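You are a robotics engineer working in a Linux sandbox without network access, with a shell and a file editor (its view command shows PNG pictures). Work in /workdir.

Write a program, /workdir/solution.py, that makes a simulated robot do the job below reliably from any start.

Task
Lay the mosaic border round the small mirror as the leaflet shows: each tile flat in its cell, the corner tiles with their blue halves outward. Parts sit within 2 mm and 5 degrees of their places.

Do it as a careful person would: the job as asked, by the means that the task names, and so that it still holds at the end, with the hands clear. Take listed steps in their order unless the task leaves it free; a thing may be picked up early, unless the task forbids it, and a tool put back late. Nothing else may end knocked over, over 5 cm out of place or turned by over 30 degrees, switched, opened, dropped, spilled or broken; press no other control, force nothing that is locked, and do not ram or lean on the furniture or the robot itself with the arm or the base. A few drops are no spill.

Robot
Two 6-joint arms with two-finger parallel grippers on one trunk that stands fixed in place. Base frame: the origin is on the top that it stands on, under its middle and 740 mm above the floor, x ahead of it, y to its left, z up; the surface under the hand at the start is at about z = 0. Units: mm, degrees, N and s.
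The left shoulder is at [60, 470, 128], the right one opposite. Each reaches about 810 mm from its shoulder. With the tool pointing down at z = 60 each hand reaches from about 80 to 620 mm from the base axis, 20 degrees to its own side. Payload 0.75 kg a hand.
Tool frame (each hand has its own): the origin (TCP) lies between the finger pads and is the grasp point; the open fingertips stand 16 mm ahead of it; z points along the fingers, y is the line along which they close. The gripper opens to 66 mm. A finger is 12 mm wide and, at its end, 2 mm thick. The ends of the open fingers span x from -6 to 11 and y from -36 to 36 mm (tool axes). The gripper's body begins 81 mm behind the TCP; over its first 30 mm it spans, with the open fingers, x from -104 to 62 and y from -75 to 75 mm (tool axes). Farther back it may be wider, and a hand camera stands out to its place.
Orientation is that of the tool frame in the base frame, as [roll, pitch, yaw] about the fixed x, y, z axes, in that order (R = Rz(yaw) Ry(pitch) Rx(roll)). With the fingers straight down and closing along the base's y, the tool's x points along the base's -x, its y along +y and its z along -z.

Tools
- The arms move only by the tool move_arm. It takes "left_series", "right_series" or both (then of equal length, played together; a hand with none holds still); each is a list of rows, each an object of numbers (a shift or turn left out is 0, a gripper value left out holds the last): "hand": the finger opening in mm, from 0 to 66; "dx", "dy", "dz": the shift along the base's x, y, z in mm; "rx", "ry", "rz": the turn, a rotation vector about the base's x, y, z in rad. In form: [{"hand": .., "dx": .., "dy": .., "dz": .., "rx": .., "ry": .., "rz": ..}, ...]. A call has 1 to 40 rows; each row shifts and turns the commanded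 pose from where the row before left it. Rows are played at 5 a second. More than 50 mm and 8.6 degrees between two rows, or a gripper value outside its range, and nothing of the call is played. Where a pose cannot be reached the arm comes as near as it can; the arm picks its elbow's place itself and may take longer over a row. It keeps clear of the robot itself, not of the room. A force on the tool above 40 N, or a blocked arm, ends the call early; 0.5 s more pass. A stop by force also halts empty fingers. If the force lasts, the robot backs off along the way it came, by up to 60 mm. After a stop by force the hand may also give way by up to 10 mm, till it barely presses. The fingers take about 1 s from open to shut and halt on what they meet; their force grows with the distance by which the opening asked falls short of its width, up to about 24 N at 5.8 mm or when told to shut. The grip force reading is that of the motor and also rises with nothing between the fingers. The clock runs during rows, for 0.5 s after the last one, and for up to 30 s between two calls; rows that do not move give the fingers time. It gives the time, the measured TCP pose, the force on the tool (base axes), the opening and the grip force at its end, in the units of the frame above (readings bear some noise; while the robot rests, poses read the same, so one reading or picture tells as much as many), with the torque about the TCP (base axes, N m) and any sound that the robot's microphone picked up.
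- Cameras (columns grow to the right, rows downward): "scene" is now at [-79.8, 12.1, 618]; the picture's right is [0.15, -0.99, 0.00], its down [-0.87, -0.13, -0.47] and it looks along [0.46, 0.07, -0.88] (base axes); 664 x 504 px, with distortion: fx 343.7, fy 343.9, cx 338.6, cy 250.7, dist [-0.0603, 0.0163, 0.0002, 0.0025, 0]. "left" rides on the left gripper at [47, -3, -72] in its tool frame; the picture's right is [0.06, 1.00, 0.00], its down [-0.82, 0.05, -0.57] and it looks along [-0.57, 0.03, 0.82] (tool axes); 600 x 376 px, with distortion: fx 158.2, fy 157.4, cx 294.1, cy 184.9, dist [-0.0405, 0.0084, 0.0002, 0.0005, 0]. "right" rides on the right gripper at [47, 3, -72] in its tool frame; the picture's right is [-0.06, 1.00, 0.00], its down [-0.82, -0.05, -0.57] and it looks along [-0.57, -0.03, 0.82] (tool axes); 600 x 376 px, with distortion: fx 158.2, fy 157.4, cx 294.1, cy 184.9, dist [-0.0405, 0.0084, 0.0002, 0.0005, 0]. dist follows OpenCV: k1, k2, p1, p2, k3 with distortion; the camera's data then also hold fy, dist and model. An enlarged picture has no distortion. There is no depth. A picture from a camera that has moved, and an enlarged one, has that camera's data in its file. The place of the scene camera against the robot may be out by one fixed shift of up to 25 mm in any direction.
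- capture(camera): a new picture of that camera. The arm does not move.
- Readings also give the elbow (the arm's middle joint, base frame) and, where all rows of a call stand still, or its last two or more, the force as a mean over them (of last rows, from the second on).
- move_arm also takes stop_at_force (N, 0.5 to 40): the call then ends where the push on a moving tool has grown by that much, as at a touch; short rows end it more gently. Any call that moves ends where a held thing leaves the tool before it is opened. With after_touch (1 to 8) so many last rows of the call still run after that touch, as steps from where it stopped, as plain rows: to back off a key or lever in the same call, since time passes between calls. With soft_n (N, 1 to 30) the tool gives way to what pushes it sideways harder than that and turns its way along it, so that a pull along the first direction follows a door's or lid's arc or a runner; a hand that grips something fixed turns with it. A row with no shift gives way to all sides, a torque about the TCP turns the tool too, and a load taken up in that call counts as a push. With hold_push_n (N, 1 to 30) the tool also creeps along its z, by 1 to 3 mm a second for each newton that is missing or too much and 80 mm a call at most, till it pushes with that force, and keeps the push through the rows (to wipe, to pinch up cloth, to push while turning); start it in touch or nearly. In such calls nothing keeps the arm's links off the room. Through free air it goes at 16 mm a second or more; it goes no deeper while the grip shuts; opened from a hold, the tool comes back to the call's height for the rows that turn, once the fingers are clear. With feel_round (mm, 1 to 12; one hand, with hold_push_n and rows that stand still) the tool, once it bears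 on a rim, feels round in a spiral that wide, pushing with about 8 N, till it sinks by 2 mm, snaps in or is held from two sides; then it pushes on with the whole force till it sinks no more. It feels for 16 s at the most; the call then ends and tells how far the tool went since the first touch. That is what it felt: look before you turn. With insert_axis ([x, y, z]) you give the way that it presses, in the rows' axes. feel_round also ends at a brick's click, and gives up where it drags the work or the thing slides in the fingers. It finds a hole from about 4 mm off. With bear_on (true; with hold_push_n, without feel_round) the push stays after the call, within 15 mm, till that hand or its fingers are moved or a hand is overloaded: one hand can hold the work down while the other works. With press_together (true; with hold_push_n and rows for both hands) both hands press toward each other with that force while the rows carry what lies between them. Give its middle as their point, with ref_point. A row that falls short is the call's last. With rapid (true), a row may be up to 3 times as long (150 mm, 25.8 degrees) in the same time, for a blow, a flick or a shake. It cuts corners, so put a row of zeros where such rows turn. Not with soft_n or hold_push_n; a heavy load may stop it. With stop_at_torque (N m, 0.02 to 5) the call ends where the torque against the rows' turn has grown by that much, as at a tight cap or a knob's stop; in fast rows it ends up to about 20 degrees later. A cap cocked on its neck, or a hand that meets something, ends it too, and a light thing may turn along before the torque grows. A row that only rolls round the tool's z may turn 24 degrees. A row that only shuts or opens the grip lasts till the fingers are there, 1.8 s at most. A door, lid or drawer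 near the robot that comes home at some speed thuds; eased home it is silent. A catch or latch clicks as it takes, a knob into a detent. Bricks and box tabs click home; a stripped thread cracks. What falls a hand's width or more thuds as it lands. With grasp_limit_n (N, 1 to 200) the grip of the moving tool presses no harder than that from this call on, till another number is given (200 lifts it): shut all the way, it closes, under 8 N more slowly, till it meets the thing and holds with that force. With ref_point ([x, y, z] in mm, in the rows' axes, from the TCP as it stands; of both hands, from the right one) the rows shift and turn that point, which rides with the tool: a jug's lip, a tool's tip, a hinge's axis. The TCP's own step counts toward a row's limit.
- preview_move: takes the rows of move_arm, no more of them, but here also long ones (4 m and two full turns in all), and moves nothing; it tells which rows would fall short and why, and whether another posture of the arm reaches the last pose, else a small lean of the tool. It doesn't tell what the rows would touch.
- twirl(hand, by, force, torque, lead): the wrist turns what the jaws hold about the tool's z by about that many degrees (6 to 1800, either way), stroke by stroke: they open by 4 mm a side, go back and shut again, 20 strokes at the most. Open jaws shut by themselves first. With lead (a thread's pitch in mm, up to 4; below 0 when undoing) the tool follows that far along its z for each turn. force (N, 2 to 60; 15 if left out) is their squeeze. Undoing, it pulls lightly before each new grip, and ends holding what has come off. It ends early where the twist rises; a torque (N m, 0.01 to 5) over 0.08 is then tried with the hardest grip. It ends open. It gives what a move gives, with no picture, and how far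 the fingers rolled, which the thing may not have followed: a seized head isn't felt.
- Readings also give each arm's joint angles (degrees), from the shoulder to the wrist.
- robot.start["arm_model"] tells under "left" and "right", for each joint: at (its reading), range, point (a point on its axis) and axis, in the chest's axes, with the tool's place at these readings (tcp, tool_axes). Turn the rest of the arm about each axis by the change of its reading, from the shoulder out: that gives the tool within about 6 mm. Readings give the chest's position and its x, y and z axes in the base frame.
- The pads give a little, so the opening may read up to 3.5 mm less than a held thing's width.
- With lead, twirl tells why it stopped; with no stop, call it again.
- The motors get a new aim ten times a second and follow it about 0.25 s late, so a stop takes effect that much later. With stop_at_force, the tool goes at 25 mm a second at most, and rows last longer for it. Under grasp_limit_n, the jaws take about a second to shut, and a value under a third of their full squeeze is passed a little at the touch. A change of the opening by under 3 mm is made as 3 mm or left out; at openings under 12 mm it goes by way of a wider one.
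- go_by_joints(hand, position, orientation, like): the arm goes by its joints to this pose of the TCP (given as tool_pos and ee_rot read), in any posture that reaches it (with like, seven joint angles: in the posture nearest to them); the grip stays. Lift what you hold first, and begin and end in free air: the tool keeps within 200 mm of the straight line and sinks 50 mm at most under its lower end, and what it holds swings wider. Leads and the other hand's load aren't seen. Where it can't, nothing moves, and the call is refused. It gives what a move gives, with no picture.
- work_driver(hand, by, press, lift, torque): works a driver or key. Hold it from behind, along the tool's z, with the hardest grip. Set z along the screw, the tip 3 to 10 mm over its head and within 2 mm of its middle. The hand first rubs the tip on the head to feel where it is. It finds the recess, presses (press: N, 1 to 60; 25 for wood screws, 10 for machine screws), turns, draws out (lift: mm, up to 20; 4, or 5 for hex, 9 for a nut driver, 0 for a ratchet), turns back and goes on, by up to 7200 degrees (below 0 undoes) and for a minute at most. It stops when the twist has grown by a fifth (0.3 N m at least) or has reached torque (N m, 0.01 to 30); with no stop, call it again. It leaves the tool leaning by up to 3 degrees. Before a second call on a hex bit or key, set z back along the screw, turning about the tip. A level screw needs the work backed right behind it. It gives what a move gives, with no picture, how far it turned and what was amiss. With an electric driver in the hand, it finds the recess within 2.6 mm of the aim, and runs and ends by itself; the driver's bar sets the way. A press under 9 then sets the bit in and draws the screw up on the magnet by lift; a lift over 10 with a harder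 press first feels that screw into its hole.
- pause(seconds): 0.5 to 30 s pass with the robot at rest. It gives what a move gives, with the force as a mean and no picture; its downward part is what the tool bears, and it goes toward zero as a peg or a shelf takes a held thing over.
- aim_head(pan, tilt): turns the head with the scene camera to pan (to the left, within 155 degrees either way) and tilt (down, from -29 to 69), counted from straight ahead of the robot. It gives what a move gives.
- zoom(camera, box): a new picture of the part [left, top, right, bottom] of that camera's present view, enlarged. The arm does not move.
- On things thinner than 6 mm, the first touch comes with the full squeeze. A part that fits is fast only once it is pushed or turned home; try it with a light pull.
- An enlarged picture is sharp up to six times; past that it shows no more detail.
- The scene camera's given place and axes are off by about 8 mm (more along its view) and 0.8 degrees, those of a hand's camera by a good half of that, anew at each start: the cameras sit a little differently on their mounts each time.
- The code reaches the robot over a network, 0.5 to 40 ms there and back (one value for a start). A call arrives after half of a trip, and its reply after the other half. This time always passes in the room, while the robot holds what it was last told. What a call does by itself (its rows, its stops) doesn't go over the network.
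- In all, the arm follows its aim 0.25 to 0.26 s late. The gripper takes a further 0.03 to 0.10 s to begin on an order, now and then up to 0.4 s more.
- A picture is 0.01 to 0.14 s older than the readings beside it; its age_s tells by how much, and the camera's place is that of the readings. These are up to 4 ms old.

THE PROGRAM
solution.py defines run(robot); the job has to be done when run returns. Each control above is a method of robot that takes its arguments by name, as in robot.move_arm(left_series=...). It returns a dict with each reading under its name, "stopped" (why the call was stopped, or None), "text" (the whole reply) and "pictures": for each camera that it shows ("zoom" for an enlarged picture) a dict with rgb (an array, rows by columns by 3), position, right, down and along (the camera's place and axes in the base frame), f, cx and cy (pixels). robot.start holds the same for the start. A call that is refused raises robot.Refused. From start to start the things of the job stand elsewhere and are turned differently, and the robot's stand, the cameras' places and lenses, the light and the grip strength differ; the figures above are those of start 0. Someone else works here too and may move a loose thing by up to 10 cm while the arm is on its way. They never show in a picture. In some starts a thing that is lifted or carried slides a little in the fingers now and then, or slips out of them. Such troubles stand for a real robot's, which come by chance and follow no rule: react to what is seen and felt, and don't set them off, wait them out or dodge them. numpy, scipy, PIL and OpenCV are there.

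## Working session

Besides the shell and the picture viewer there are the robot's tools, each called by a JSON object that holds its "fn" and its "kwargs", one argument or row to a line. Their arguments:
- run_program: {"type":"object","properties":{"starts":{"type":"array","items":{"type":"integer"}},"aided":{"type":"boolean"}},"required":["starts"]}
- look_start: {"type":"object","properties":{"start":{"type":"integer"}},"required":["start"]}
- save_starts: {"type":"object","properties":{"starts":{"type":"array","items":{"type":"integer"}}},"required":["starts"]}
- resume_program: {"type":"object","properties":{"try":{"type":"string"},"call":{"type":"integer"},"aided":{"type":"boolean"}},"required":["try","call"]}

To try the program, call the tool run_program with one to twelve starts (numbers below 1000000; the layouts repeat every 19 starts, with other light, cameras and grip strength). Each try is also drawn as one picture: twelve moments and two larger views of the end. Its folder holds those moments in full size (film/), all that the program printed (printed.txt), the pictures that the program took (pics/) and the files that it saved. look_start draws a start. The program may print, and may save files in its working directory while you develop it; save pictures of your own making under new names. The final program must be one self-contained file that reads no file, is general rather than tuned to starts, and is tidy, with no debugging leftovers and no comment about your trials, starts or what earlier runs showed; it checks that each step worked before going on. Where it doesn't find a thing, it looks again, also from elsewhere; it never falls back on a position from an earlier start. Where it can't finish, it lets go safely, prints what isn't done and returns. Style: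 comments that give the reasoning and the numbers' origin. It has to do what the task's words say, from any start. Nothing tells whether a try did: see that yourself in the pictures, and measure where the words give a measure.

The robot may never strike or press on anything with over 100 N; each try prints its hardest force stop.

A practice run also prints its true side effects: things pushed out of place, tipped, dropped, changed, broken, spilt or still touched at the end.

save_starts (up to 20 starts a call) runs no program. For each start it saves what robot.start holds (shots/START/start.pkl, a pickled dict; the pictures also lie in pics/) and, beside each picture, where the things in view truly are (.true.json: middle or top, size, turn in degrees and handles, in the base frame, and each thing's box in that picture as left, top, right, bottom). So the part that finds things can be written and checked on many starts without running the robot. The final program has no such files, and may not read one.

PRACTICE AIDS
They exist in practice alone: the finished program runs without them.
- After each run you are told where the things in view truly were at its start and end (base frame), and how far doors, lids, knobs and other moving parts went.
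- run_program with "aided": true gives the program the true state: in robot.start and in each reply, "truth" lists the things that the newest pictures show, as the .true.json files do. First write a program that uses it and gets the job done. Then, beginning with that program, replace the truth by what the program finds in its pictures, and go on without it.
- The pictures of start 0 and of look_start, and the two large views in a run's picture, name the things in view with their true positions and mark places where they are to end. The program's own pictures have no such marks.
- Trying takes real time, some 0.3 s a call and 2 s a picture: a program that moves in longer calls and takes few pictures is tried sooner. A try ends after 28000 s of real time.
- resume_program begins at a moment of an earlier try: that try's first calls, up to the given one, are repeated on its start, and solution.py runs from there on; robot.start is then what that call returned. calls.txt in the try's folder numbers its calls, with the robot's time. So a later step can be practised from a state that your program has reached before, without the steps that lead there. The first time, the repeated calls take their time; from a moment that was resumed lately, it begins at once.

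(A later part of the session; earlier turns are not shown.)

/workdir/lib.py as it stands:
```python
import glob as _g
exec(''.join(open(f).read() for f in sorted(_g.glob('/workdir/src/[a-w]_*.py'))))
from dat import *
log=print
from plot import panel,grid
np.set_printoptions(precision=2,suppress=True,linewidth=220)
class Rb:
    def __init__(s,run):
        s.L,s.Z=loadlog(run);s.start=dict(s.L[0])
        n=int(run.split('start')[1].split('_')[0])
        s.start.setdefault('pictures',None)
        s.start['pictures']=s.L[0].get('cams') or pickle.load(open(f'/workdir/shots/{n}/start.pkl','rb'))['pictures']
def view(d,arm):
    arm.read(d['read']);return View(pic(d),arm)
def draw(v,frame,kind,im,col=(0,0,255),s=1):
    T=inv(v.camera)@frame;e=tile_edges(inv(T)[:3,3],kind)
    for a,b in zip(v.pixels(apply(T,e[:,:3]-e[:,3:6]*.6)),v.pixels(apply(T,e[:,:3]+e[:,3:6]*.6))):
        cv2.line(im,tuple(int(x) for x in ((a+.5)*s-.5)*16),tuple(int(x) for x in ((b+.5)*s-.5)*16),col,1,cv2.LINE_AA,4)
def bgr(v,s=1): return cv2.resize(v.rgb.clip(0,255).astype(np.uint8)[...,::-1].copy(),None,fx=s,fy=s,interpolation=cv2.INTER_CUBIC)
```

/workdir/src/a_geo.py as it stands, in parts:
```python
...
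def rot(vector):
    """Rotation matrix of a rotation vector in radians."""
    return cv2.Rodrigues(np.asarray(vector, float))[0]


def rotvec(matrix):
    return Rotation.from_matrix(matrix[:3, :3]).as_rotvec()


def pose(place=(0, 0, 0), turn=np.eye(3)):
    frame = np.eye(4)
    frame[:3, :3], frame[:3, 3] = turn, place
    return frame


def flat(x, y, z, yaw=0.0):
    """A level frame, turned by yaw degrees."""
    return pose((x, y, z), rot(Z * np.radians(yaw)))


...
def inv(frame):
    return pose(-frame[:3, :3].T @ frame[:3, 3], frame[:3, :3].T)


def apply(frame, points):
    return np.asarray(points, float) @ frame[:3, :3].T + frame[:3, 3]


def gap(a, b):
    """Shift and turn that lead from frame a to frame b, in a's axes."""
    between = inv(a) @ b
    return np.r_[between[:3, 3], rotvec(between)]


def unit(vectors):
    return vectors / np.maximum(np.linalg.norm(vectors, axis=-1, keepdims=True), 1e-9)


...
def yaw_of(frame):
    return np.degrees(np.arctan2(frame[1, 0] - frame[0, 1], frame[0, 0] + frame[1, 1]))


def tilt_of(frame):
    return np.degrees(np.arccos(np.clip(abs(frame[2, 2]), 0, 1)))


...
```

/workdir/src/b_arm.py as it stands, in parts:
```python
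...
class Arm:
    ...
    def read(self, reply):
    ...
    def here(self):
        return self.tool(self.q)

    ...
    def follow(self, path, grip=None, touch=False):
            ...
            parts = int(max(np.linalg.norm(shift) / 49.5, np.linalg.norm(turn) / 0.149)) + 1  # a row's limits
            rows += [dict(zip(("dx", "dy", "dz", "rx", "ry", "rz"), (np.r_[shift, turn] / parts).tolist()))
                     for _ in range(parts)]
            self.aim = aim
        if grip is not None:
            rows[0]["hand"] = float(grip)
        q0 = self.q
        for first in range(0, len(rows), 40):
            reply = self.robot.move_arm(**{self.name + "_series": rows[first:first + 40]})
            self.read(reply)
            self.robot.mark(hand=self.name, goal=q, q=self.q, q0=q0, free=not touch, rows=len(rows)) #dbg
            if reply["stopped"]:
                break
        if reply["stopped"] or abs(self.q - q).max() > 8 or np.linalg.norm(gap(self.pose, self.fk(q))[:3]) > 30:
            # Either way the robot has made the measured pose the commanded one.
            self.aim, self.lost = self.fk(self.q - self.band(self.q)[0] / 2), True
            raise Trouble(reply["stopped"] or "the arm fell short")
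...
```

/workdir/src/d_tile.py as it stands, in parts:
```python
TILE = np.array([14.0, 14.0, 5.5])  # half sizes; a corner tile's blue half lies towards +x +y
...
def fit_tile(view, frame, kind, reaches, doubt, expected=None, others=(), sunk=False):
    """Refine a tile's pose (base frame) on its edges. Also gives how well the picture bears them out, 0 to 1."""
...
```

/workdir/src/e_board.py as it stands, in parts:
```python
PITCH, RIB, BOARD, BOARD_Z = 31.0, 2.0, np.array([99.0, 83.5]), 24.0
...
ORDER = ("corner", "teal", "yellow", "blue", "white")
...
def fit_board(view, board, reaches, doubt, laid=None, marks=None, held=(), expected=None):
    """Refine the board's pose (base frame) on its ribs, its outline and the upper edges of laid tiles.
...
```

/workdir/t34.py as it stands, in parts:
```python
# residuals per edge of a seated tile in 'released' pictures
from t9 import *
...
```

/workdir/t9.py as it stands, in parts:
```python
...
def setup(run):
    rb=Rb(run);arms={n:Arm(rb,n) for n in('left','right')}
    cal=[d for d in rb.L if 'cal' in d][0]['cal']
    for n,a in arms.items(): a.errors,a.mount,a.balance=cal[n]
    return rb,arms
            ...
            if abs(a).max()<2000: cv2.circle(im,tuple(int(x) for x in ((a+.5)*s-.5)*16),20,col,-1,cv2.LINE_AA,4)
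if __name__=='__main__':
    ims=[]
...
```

```bash
cd /workdir && grep -c "def onward" src/g_job.py && sed -n 578,612p runs/017_start6/dbg.txt | cut -c1-170; cat t22.py; python3 t22.py 017_start6 762 790
```

```text
1
   board [289.48  -3.07  24.78] -3.1 0.2 (228, 247)
  loose white [ 284. -215.] 3.0 TRUE blue d 147 tilt 0 z [22.0, 33.0]
  loose white [246. -23.] 0.4 TRUE yellow d 35 tilt 0 z [22.0, 33.0]
white [ 283.84 -215.47   15.78] call 755
  plan right 0.4 True tool yaw -46 tilt 0
   tile white [ 284.85 -216.41   15.8 ] yaw 44.4 tilt 0.9 borne 0.97 sure 1.00 TRUE blue d 148 tilt 0 z [22.0, 33.0]
   again [ 285.01 -216.38   16.15] yaw 44.3 tilt 1.5 borne 0.94
   gripped 27.0 off [0.63 0.06 1.19]
   held [ 1.08 -0.03 14.18] change [-0.03 -0.34 -0.37] [ 3.38 -0.23 -0.13] borne 0.80 open 27.0
  lay (5, 1) 0
   held [ 0.93 -0.12 14.41] change [-0.1  -0.16 -0.22] [-0.58 -0.14  0.05] borne 0.82 open 27.0
   board change [-0.47  0.75  0.63] [ 0.11 -0.15  0.06] z 0.6 53 57
   mark (5, 0) [ 0.5  -0.45] was [0.15 0.31] 0.93 9.5
   mark (4, 0) [-0.15 -1.39] was [-0.31 -0.09] 0.57 6.5
   mark (5, 3) [ 0.52 -0.33] was [ 0.52 -0.33] 0.00 0.0
   mark (5, 2) [-0.02 -1.19] was [ 0.33 -0.58] 0.65 9.8
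   held [ 1.3   0.01 14.04] change [0.13 0.38 0.35] [-3.7  -4.2   0.53] borne 0.74 open 27.0
   board change [ 0.21  0.31 -0.67] [-0.1   0.15 -0.07] z -0.0 10 10
   low [-0.37 -0.22  4.44 -4.01 -4.2   0.42]
   held [ 1.34 -0.07 14.06] change [-0.08  0.04 -0.01] [-0.02  0.15  0.21] borne 0.68 open 27.0
   board change [-0.22  0.25 -0.  ] [-0.    0.    0.03] z -0.1 10 10
   low [ 0.37  0.31  4.03 -3.87 -4.24  0.29]
   held [ 1.32 -0.07 14.27] change [-0.02 -0.01 -0.2 ] [0.22 0.71 0.23] borne 0.73 open 27.0
   board change [0.03 0.05 0.11] [ 0.01 -0.02 -0.11] z 0.1 11 11
   down [ 0.34  0.22  3.18 -3.95 -3.28  0.53] out 0.74 top 4.97 push -1.9
   held [ 0.85 -0.03 14.86] change [-0.01 -0.46 -0.6 ] [-0.12 -0.2  -0.31] borne 0.83 open 27.0
   board change [0.39 0.07 0.35] [-0.03 -0.15 -0.05] z 0.4 49 57
   mark (5, 0) [ 0.16 -1.  ] was [ 0.5  -0.45] 0.47 3.0
   mark (4, 0) [-0.16 -0.12] was [-0.31 -0.09] 0.57 5.9
   mark (5, 3) [ 0.89 -2.01] was [ 0.52 -0.33] 0.98 4.1
   mark (5, 2) [ 0.01 -1.48] was [ 0.33 -0.58] 0.69 12.6
   held [ 0.29 -0.29 15.93] change [-0.34 -0.55 -1.05] [-1.31  4.2  -1.23] borne 0.73 open 27.0
   board change [-0.02 -1.34 -1.39] [ 0.05  0.31 -0.05] z -1.0 28 34
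   low [ 0.64  1.63  9.3  -1.12  3.57 -1.14]
TROUBLE something is under the hand call 787
# show 'both'/'held'/'laid' views with the held tile and board as fitted in the run:  t22.py run lo hi [scale]
from t9 import *
rb,arms=setup(sys.argv[1]);lo,hi=int(sys.argv[2]),int(sys.argv[3])
ims=[]
for d in rb.Z:
    if not lo<=d['n']<=hi: continue
    a=arms[d['hand']];v=view(d,a);im=bgr(v)
    if 'held' in d: draw(v,a.tool(v.q)@d['held'],d['tkind'],im)
    if 'board0' in d: drawb(v,d['board'],im)
    if d['kind']=='tile': draw(v,d['frame'],'teal',im)
    cv2.putText(im,'%d %s'%(d['n'],d['kind']),(5,20),0,.6,(255,255,255));ims.append(im)
print(len(ims))
grid(ims[:int(sys.argv[4]) if len(sys.argv)>4 else 9],3 if len(ims)>4 else 2)
8
```

View /tmp/a.png

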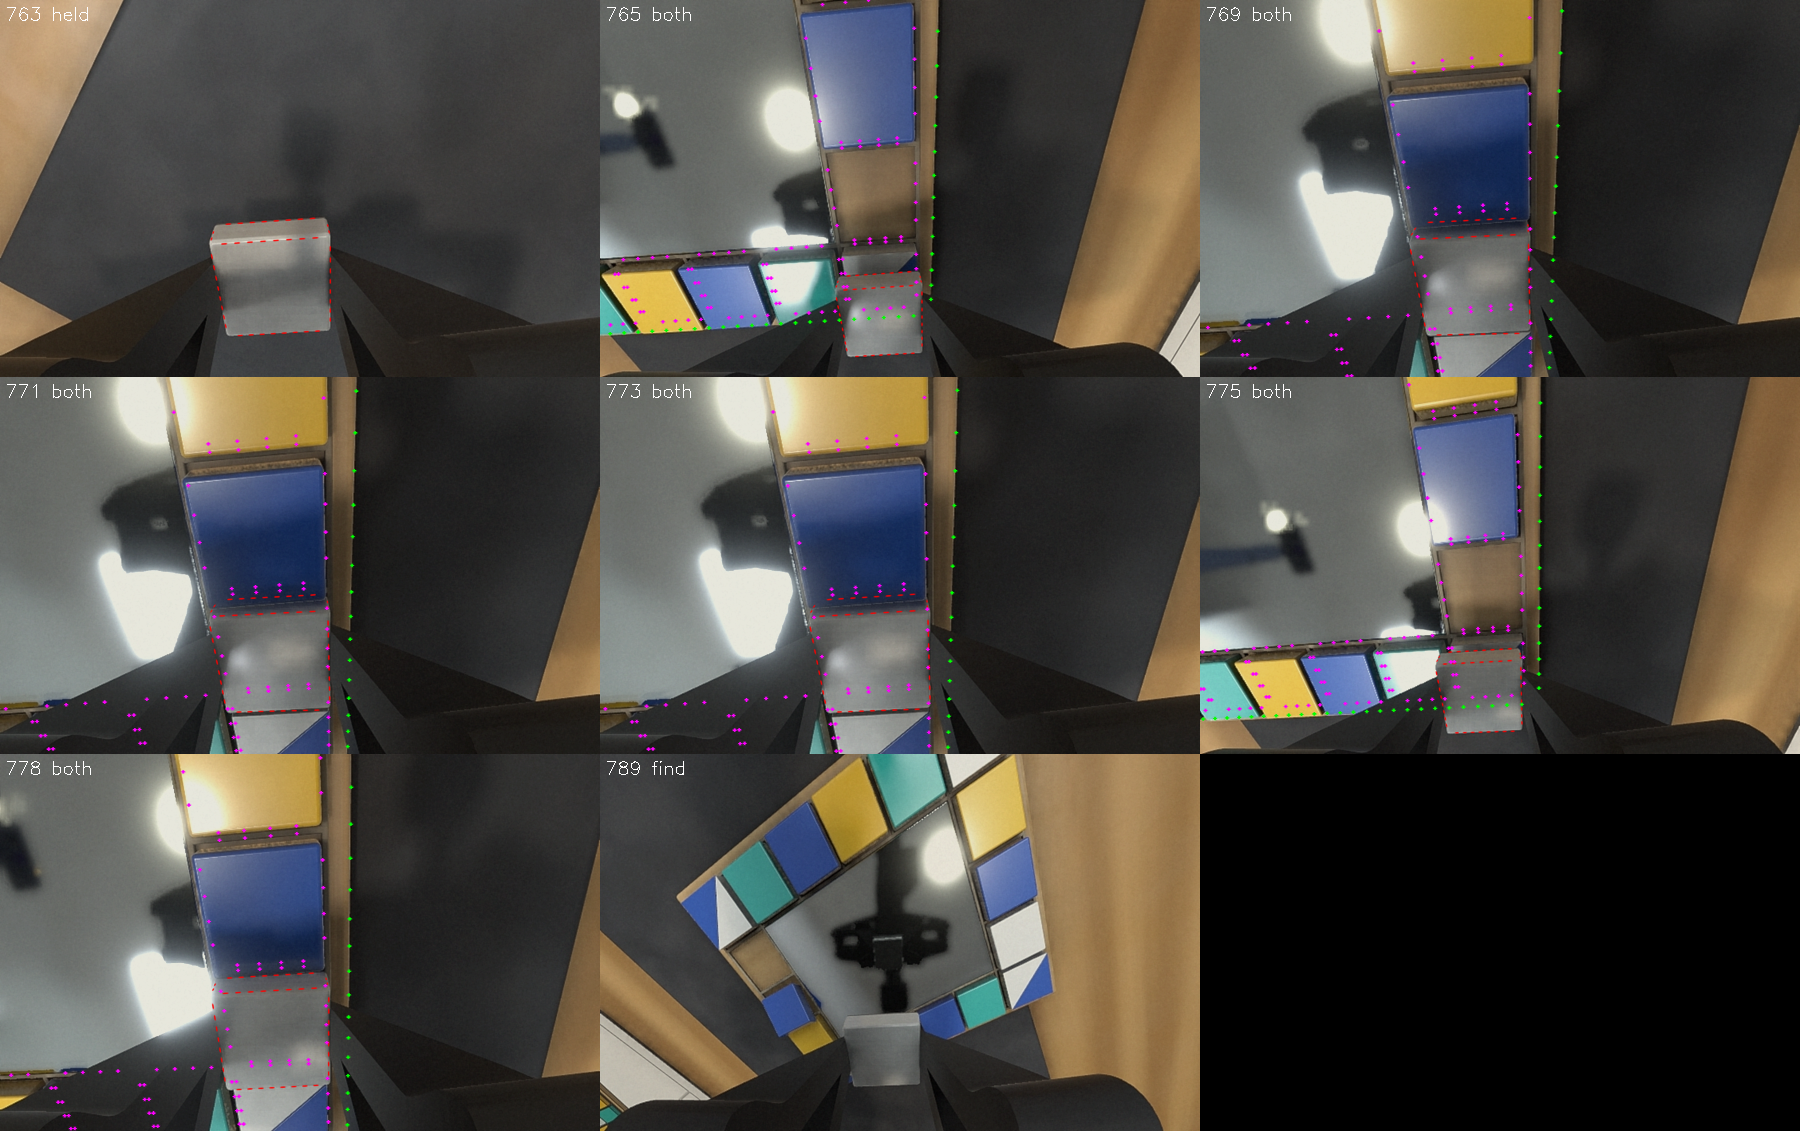

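```bash
cd /workdir && cat > t36.py <<'E'
# held tile's orientation in the tool frame
from t9 import *
import collections
for run in sys.argv[1:]:
    rb,arms=setup(run)
    A=collections.defaultdict(list)
    for d in rb.Z:
        if d['kind']=='held':
            h=d['held'];k=np.argmax(abs(h[1,:3]));n=h[:3,k]*np.sign(h[1,k])
            A[d['hand']].append((d['tkind'][0],np.degrees(n[2]),np.degrees(n[0]),h[1,3]))
    for hand,v in A.items():
        print(run,hand)
        print('   roll',' '.join('%s%+.1f'%(x[0],x[1]) for x in v))
        print('   yaw ',' '.join('%s%+.1f'%(x[0],x[2]) for x in v))
        print('   y   ',' '.join('%s%+.1f'%(x[0],x[3]) for x in v))
E
python3 t36.py 017_start6 017_start2 017_start4 017_start10 017_start12
```

```text
017_start6 right
   roll c+2.1 c+1.6 t-1.4 t+0.7 y+0.5 b-3.0 b+1.3 w-0.8 w-0.3 w+1.0 b-0.2 b-2.5
   yaw  c-0.9 c-1.0 t+0.5 t-0.6 y-0.4 b+1.8 b+0.1 w+0.3 w+0.1 w-0.6 b+0.1 b+1.6
   y    c-0.3 c-0.2 t+0.2 t-0.3 y-0.2 b-0.1 b-0.3 w-0.4 w-0.0 w-0.1 b-0.5 b-0.1
017_start6 left
   roll c+0.6 c-0.5 t-3.4 t-0.4 y-0.8 y-0.4 y+0.9 y+0.7 b-0.2 b+2.8 b-0.2 w+0.2
   yaw  c-0.4 c+0.0 t+0.8 t+0.5 y+0.0 y+0.4 y-0.4 y-0.5 b-0.1 b+0.7 b+0.4 w-0.3
   y    c+0.2 c+0.2 t+0.3 t+0.2 y+0.0 y+0.2 y-0.0 y-0.0 b+0.5 b+0.1 b+0.1 w+0.2
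017_start2 right
   roll c+0.6 c-1.0 t-0.4 t+0.9 y-0.1 y+0.9 y+0.1 y+1.0 b-0.3 b+0.6 b-4.7 w+1.3 w+0.6
   yaw  c-0.6 c-0.2 t+0.2 t-0.9 y-0.1 y-0.5 y+0.7 y-0.9 b-1.1 b-1.5 b+2.2 w-0.7 w-0.5
   y    c-0.3 c-0.1 t-0.1 t-0.3 y-0.5 y-0.3 y+0.0 y-0.4 b-0.3 b-0.4 b-0.2 w-0.2 w-0.4
017_start2 left
   roll c+0.0 c+2.9 c-0.2 t+1.2 t+1.1 y-1.2 y+2.0 b-1.9 b-1.1 b+0.4 b-2.6 w+0.6
   yaw  c-0.2 c-2.2 c+0.4 t-0.1 t-0.7 y+0.3 y-1.0 b+0.6 b+0.5 b+0.1 b+0.6 w-0.0
   y    c+0.2 c-0.1 c+0.2 t+0.1 t-0.1 y+0.3 y-0.1 b+0.3 b+0.5 b+0.6 b+0.4 w+0.1
017_start4 left
   roll c-0.9 c+2.8 c-1.2 t+0.4 t+1.0 y+0.5 y+0.8 b+3.4 b-2.0 w+0.5
   yaw  c+1.1 c-0.8 c+0.7 t-0.2 t+0.7 y-0.3 y-0.4 b-0.5 b+1.4 w-0.0
   y    c+0.3 c+0.0 c+0.3 t+0.0 t+0.2 y+0.3 y+0.0 b-0.0 b+0.3 w+0.2
017_start4 right
   roll c+1.6 c+1.2 t+1.1 t-6.0 t-0.3 y+2.0 y-0.2 b+0.5 b+1.8 w+0.8
   yaw  c-1.0 c-0.7 t-0.1 t+1.4 t+0.3 y-1.8 y-0.4 b-0.5 b-0.1 w-0.7
   y    c-0.2 c-0.2 t-0.1 t+0.1 t-0.0 y-0.5 y-0.0 b-0.2 b-0.1 w-0.2
017_start10 left
   roll c-0.4 c-1.4 c+0.1 t-0.1 t-0.8 t+0.4 y+1.7 y+0.4 y-0.9 y+0.6 b+0.9 b+0.3 b+0.6 w+0.1
   yaw  c+0.2 c+1.8 c+0.1 t+0.5 t+0.2 t-0.1 y-0.4 y-0.1 y+0.2 y-0.7 b-0.8 b-0.7 b+0.2 w-0.2
   y    c+0.2 c+0.4 c+0.2 t+0.2 t+0.1 t+0.1 y-0.3 y+0.1 y-0.2 y+0.4 b+0.2 b-0.1 b+0.1 w+0.3
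017_start10 right
   roll c+1.6 c+0.3 t+1.7 t-0.5 y-2.0 b-0.6 b+0.4 b+2.5 w+0.7
   yaw  c-0.6 c-0.1 t-0.0 t+0.4 y+0.9 b-1.2 b-0.6 b-1.6 w-0.7
   y    c-0.2 c-0.2 t-0.1 t+0.1 y-0.3 b-0.2 b-0.2 b-0.4 w-0.2
017_start12 left
   roll c+1.1 c+1.0 t+0.1 t+0.9 y+1.3 y+0.5 y+1.1 b-2.5 b-0.9 b+0.1 w-0.0
   yaw  c-0.3 c-0.1 t+0.2 t-0.4 y-0.3 y-0.2 y+1.1 b-0.8 b-0.7 b-0.8 w+0.2
   y    c+0.3 c+0.0 t+0.2 t-0.0 y+0.0 y+0.1 y+0.2 b+0.6 b+0.1 b+0.6 w+0.1
017_start12 right
   roll c+0.5 c+2.0 t-0.7 t+0.7 y+0.5 b-0.0 b-0.2 w-0.0
   yaw  c-0.6 c-1.0 t-0.6 t-0.5 y-0.4 b-0.7 b+0.0 w+0.2
   y    c-0.2 c-0.2 t-0.1 t-0.2 y-0.2 b-0.2 b+0.0 w+0.1
```

```bash
cd /workdir && cat > t37.py <<'E'
# replay see_held chains with pad priors; compare the 'down' estimate with the seated fit of the 'released' picture
from t9 import *
import collections,os
def squared(held):
    axis = held[:3, np.argmax(abs(held[1, :3]))]
    return pose(held[:3, 3] * (1, 0, 1), rot(np.cross(axis * np.sign(axis[1]), Y)) @ held[:3, :3])
def pitch_of(a,b): return np.degrees(rotvec(b[:3,:3]@a[:3,:3].T)[1])
def chains(run):
    rb,arms=setup(run);Zs=rb.Z
    for i,d in enumerate(Zs):
        if d['kind']!='held' or Zs[i-1]['kind']!='tile': continue
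        j=i+1
        while j<len(Zs) and Zs[j]['kind']=='both': j+=1
        if j==len(Zs) or Zs[j]['kind']!='released': continue
        arm=arms[d['hand']];kind=d['tkind'];t=Zs[i-1]
        v=view(t,arm);fr=t['frame']
        if tilt_of(fr)>3 : continue
        lev=flat(*fr[:3,3],yaw_of(fr))
        fr,_,_=fit_tile(v,lev,kind,(3,1.5,.8),(2,2,2,.2,.2,1.5))
        g=[x for x in rb.L[t['n']:d['n']] if x['tag']=='move_arm' and list(x['kw'].values())[0][0].get('hand')==0][0]
        arm.read(g);prior=squared(inv(arm.here())@fr)
        views=[(x,view(x,arm)) for x in Zs[i:j]]
        a=Zs[j-1];va=views[-1][1];vb=view(Zs[j],arm)
        board=a['board'];tile=arm.tool(va.q)@a['held'];on=inv(board)@tile;laid=a['laid']
        bb,_,ag,tr=fit_board(vb,board,(2,1.2,.8),(2,2,1,.3,.3,.7),laid,None,[tile],board)
        seated,borne,_=fit_tile(vb,bb@flat(on[0,3],on[1,3],TILE[2]-RIB,yaw_of(on)),kind,(1.5,.8,.6),(1,1,.01,.01,.01,2),others=[bb@f for f in laid.values()])
        yield run,arm,kind,prior,views,inv(bb)@seated,board
def others(x): return [x['board']@f for f in x['laid'].values()] if 'laid' in x else []
def old(arm,kind,prior,views): return [x['held'] for x,v in views],[1]*len(views)
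def new(p1,p2):
    def f(arm,kind,prior,views):
        line=abs(prior[1,:3])>.7;out=[];B=[];first=None
        for x,v in views:
            tool=arm.tool(v.q)
            if first is None:
                fr,b,_=fit_tile(v,tool@prior,kind,(3,2,1,.6),np.r_[np.where(line,.5,2),np.where(line,p1,.15)]);first=inv(tool)@fr
            else:
                fr,b,_=fit_tile(v,tool@out[-1],kind,(.8,.5),np.r_[[p2[0]]*3,np.where(line,p2[1],.1)],tool@first,others(x))
            out.append(inv(tool)@fr);B.append(b)
        return out,B
    return f
if __name__=='__main__':
    C=[c for run in sys.argv[1:] for c in chains(run)];print(len(C))
    for name,f in (('old',old),('p3',new(3,(.5,.5))),('p.5',new(.5,(.5,.2))),('p.2',new(.2,(.5,.1))),('p.2 firm',new(.2,(.1,.1))),('p.05',new(.05,(.5,.05)))):
        R=[]
        for run,arm,kind,prior,views,seated,board in C:
            H,B=f(arm,kind,prior,views)
            tool=inv(board)@arm.tool(views[-1][1].q);on=tool@H[-1]
            x=unit(tool[:2,0]);y=np.array([-x[1],x[0]]);e=(apply(seated,-Z*5.5)-apply(on,-Z*5.5))[:2]
            R.append((ORDER.index(kind),e@x,e@y,on[2,3]-3.5,pitch_of(prior,H[0]),B[0],min(B),np.degrees(np.linalg.norm(gap(H[0],H[-1])[3:])),np.linalg.norm(gap(H[0],H[-1])[:3])))
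        R=np.array(R);mad=lambda a:1.48*np.median(abs(a-np.median(a,0)),0)
        print(name,'along,across,z,pitch,b0,bmin,drift: median',np.median(R[:,1:],0),'mad',mad(R[:,1:]),'std',R[:,1:].std(0),'low b',(R[:,6]<.65).sum())
        for k in range(5): print('      ',ORDER[k],np.median(R[R[:,0]==k,1:],0),mad(R[R[:,0]==k,1:]))
E
time python3 t37.py 017_start6 017_start2 017_start4 017_start10 017_start12 017_start18
```

```text
106
old along,across,z,pitch,b0,bmin,drift: median [ 0.43 -0.02  0.41  1.54  1.    1.    0.64  0.35] mad [0.48 0.26 0.71 1.76 0.   0.   0.37 0.27] std [0.43 0.31 0.77 2.29 0.   0.   0.94 0.61] low b 0
       corner [ 0.65  0.06  0.01 -1.21  1.    1.    0.64  0.24] [0.44 0.28 0.72 0.54 0.   0.   0.23 0.16]
       teal [ 0.25 -0.05  0.49  2.16  1.    1.    0.48  0.26] [0.43 0.32 0.71 0.48 0.   0.   0.42 0.2 ]
       yellow [ 0.22 -0.09  0.6   1.9   1.    1.    0.52  0.34] [0.42 0.38 0.6  0.7  0.   0.   0.18 0.25]
       blue [ 0.37 -0.01  0.64  1.75  1.    1.    0.85  0.6 ] [0.45 0.26 0.59 2.   0.   0.   0.26 0.39]
       white [0.6  0.05 0.11 0.63 1.   1.   0.99 0.49] [0.38 0.17 1.01 1.32 0.   0.   0.79 0.24]
p3 along,across,z,pitch,b0,bmin,drift: median [0.29 0.02 0.62 1.63 0.82 0.76 0.41 0.37] mad [0.51 0.26 0.72 1.7  0.07 0.08 0.37 0.27] std [0.46 0.3  0.78 1.95 0.07 0.08 0.42 0.56] low b 7
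       corner [ 0.33  0.05  0.76 -1.03  0.91  0.86  0.51  0.22] [0.36 0.18 0.75 0.41 0.04 0.04 0.26 0.12]
       teal [ 0.19 -0.    0.43  2.22  0.78  0.74  0.3   0.3 ] [0.41 0.2  0.75 0.5  0.04 0.08 0.23 0.16]
       yellow [ 0.29 -0.02  0.47  1.89  0.81  0.74  0.27  0.43] [0.58 0.39 0.86 0.56 0.07 0.06 0.22 0.3 ]
       blue [0.36 0.   0.79 2.21 0.78 0.76 0.58 0.49] [0.58 0.28 0.65 1.01 0.06 0.05 0.32 0.38]
       white [0.35 0.06 0.38 0.62 0.83 0.72 0.6  0.57] [0.76 0.23 0.77 1.29 0.03 0.08 0.67 0.09]
p.5 along,across,z,pitch,b0,bmin,drift: median [0.32 0.03 0.49 0.27 0.81 0.74 0.12 0.47] mad [0.49 0.25 0.75 0.94 0.07 0.08 0.09 0.37] std [0.52 0.3  0.77 0.76 0.07 0.08 0.11 0.54] low b 13
       corner [ 0.27  0.06  0.83 -0.69  0.91  0.86  0.18  0.26] [0.31 0.2  0.76 0.47 0.04 0.03 0.13 0.18]
       teal [0.39 0.   0.15 0.93 0.76 0.74 0.09 0.38] [0.36 0.3  0.38 0.34 0.05 0.07 0.07 0.24]
       yellow [0.17 0.03 0.47 0.57 0.8  0.73 0.1  0.48] [0.46 0.36 0.68 0.77 0.05 0.05 0.08 0.41]
       blue [ 0.49 -0.05  0.62  0.44  0.76  0.72  0.09  0.78] [0.57 0.28 0.85 0.64 0.06 0.03 0.06 0.39]
       white [0.04 0.04 0.63 0.27 0.83 0.72 0.27 0.61] [0.84 0.19 0.86 0.63 0.04 0.08 0.14 0.15]
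p.2 along,across,z,pitch,b0,bmin,drift: median [0.28 0.02 0.52 0.01 0.8  0.74 0.06 0.49] mad [0.49 0.27 0.84 0.16 0.07 0.07 0.03 0.38] std [0.56 0.31 0.81 0.19 0.07 0.08 0.04 0.52] low b 14
       corner [ 0.17  0.04  0.91 -0.3   0.89  0.85  0.08  0.33] [0.23 0.21 0.72 0.18 0.03 0.03 0.05 0.25]
       teal [ 0.43 -0.02  0.03  0.11  0.78  0.71  0.04  0.38] [0.49 0.32 0.54 0.11 0.05 0.05 0.03 0.35]
       yellow [0.24 0.06 0.35 0.02 0.8  0.71 0.05 0.45] [0.41 0.41 0.65 0.09 0.07 0.03 0.03 0.31]
       blue [ 0.43 -0.05  0.62  0.05  0.76  0.72  0.06  0.65] [0.61 0.26 0.91 0.1  0.07 0.05 0.03 0.47]
       white [0.05 0.04 0.72 0.03 0.82 0.73 0.07 0.6 ] [0.76 0.21 0.86 0.09 0.03 0.07 0.02 0.12]
p.2 firm along,across,z,pitch,b0,bmin,drift: median [0.29 0.01 0.44 0.01 0.8  0.73 0.06 0.14] mad [0.49 0.27 0.7  0.16 0.07 0.07 0.03 0.08] std [0.55 0.3  0.97 0.19 0.07 0.1  0.04 0.11] low b 21
       corner [-0.    0.06  0.95 -0.3   0.89  0.84  0.08  0.15] [0.34 0.23 0.91 0.18 0.03 0.05 0.06 0.06]
       teal [0.32 0.02 0.43 0.11 0.78 0.72 0.05 0.12] [0.27 0.28 0.68 0.11 0.05 0.08 0.03 0.08]
       yellow [ 0.28 -0.09  0.42  0.02  0.8   0.7   0.04  0.15] [0.57 0.31 0.46 0.09 0.07 0.04 0.02 0.08]
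       blue [ 0.58 -0.02  0.34  0.05  0.76  0.72  0.05  0.18] [0.44 0.27 0.68 0.1  0.07 0.04 0.02 0.1 ]
       white [0.42 0.05 0.17 0.03 0.82 0.72 0.07 0.11] [0.7  0.19 0.67 0.09 0.03 0.09 0.03 0.03]
p.05 along,across,z,pitch,b0,bmin,drift: median [0.25 0.01 0.55 0.   0.8  0.74 0.04 0.52] mad [0.52 0.27 0.85 0.01 0.07 0.07 0.03 0.39] std [0.57 0.31 0.8  0.01 0.07 0.08 0.03 0.52] low b 14
       corner [ 0.06  0.03  0.86 -0.03  0.87  0.84  0.05  0.45] [0.34 0.22 0.7  0.01 0.03 0.03 0.02 0.33]
       teal [ 0.43 -0.02  0.02  0.01  0.78  0.71  0.03  0.38] [0.49 0.32 0.61 0.01 0.05 0.05 0.02 0.36]
       yellow [0.23 0.06 0.35 0.   0.81 0.71 0.04 0.47] [0.42 0.41 0.68 0.01 0.06 0.04 0.03 0.29]
       blue [ 0.47 -0.05  0.67  0.    0.76  0.72  0.05  0.82] [0.63 0.28 0.93 0.01 0.07 0.05 0.02 0.44]
       white [0.05 0.04 0.71 0.   0.82 0.73 0.03 0.59] [0.75 0.21 0.83 0.01 0.03 0.07 0.01 0.15]
real	0m47.585s
user	0m43.604s
sys	0m2.510s
```

```bash
cd /workdir && sed -n 446,472p runs/017_start10/dbg.txt | cut -c1-150; n=$(sed -n 440,466p runs/017_start10/dbg.txt | grep -oE "call [0-9]+" | tail -1 | cut -d' ' -f2); echo $n; python3 t22.py 017_start10 $((n+7)) $((n+40)) 9
```

```text
blue [429.24  89.44  13.8 ] call 606
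  plan left 0.3 True tool yaw -128 tilt 0
   tile blue [428.38  88.54  12.01] yaw 51.5 tilt 28.5 borne 0.75 sure 1.00 TRUE blue d 6 tilt 0 z [10.0, 21.0]
  plan left 4.0 False tool yaw 51 tilt 9
   tile blue [429.54  90.44  13.14] yaw 50.8 tilt 0.4 borne 0.93 sure 1.00 TRUE blue d 7 tilt 0 z [10.0, 21.0]
  plan left 0.3 True tool yaw -129 tilt 0
   tile blue [429.45  90.41  12.64] yaw 50.7 tilt 0.3 borne 0.77 sure 1.00 TRUE blue d 7 tilt 0 z [10.0, 21.0]
   again [428.    88.32   7.31] yaw 50.7 tilt 2.7 borne 0.77
   gripped 26.9 off [-0.2   1.13 -1.51]
   held [ 1.64  0.22 15.3 ] change [-0.6  -0.22  1.2 ] [ 0.76  4.81 -0.76] borne 0.84 open 26.9
  lay (5, 2) 1
   held [ 2.33  0.42 14.09] change [ 0.59 -0.17  1.26] [ 0.01 -0.19 -0.2 ] borne 0.72 open 26.9
   board change [0.24 0.75 1.  ] [ 0.04 -0.16  0.35] z -0.0 62 62
   mark (5, 4) [-0.66 -0.4 ] was [-0.18 -0.32] 0.96 11.3
   mark (5, 0) [-0.17  0.44] was [-0.17  0.44] 0.00 0.0
   mark (4, 4) [-0.36  0.09] was [-0.18 -0.  ] 0.88 4.7
   mark (4, 0) [-1.23  1.01] was [-0.46  0.27] 0.25 -0.4
   mark (5, 3) [-0.55 -0.18] was [ 0.19 -0.19] 0.99 22.1
   held [ 2.12  0.3  14.34] change [-0.19  0.11 -0.26] [-0.21 -0.35  0.37] borne 0.67 open 26.9
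   board change [ 0.2   0.06 -0.32] [-0.09 -0.09 -0.07] z -0.3 33 33
   low [-0.11  0.58  4.6   0.7  -0.02  0.38]
   held [ 2.42  0.33 13.98] change [ 0.27 -0.03  0.38] [-0.24  0.22  0.34] borne 0.70 open 26.9
   board change [-0.17  0.04 -0.19] [0.01 0.04 0.03] z -0.5 34 34
   low [ 0.25 -0.67  6.19 -0.69 -0.59  0.26]
   held [ 1.94  0.28 14.55] change [-0.43  0.04 -0.6 ] [ 0.14 -0.31 -0.23] borne 0.69 open 26.9
   board change [-0.03  0.04  0.11] [ 0.02 -0.04  0.02] z -0.4 33 33
   down [ 0.33  0.09  0.92  0.2  -0.35  0.02] out 0.36 top 1.05 push -0.2
606
10
```

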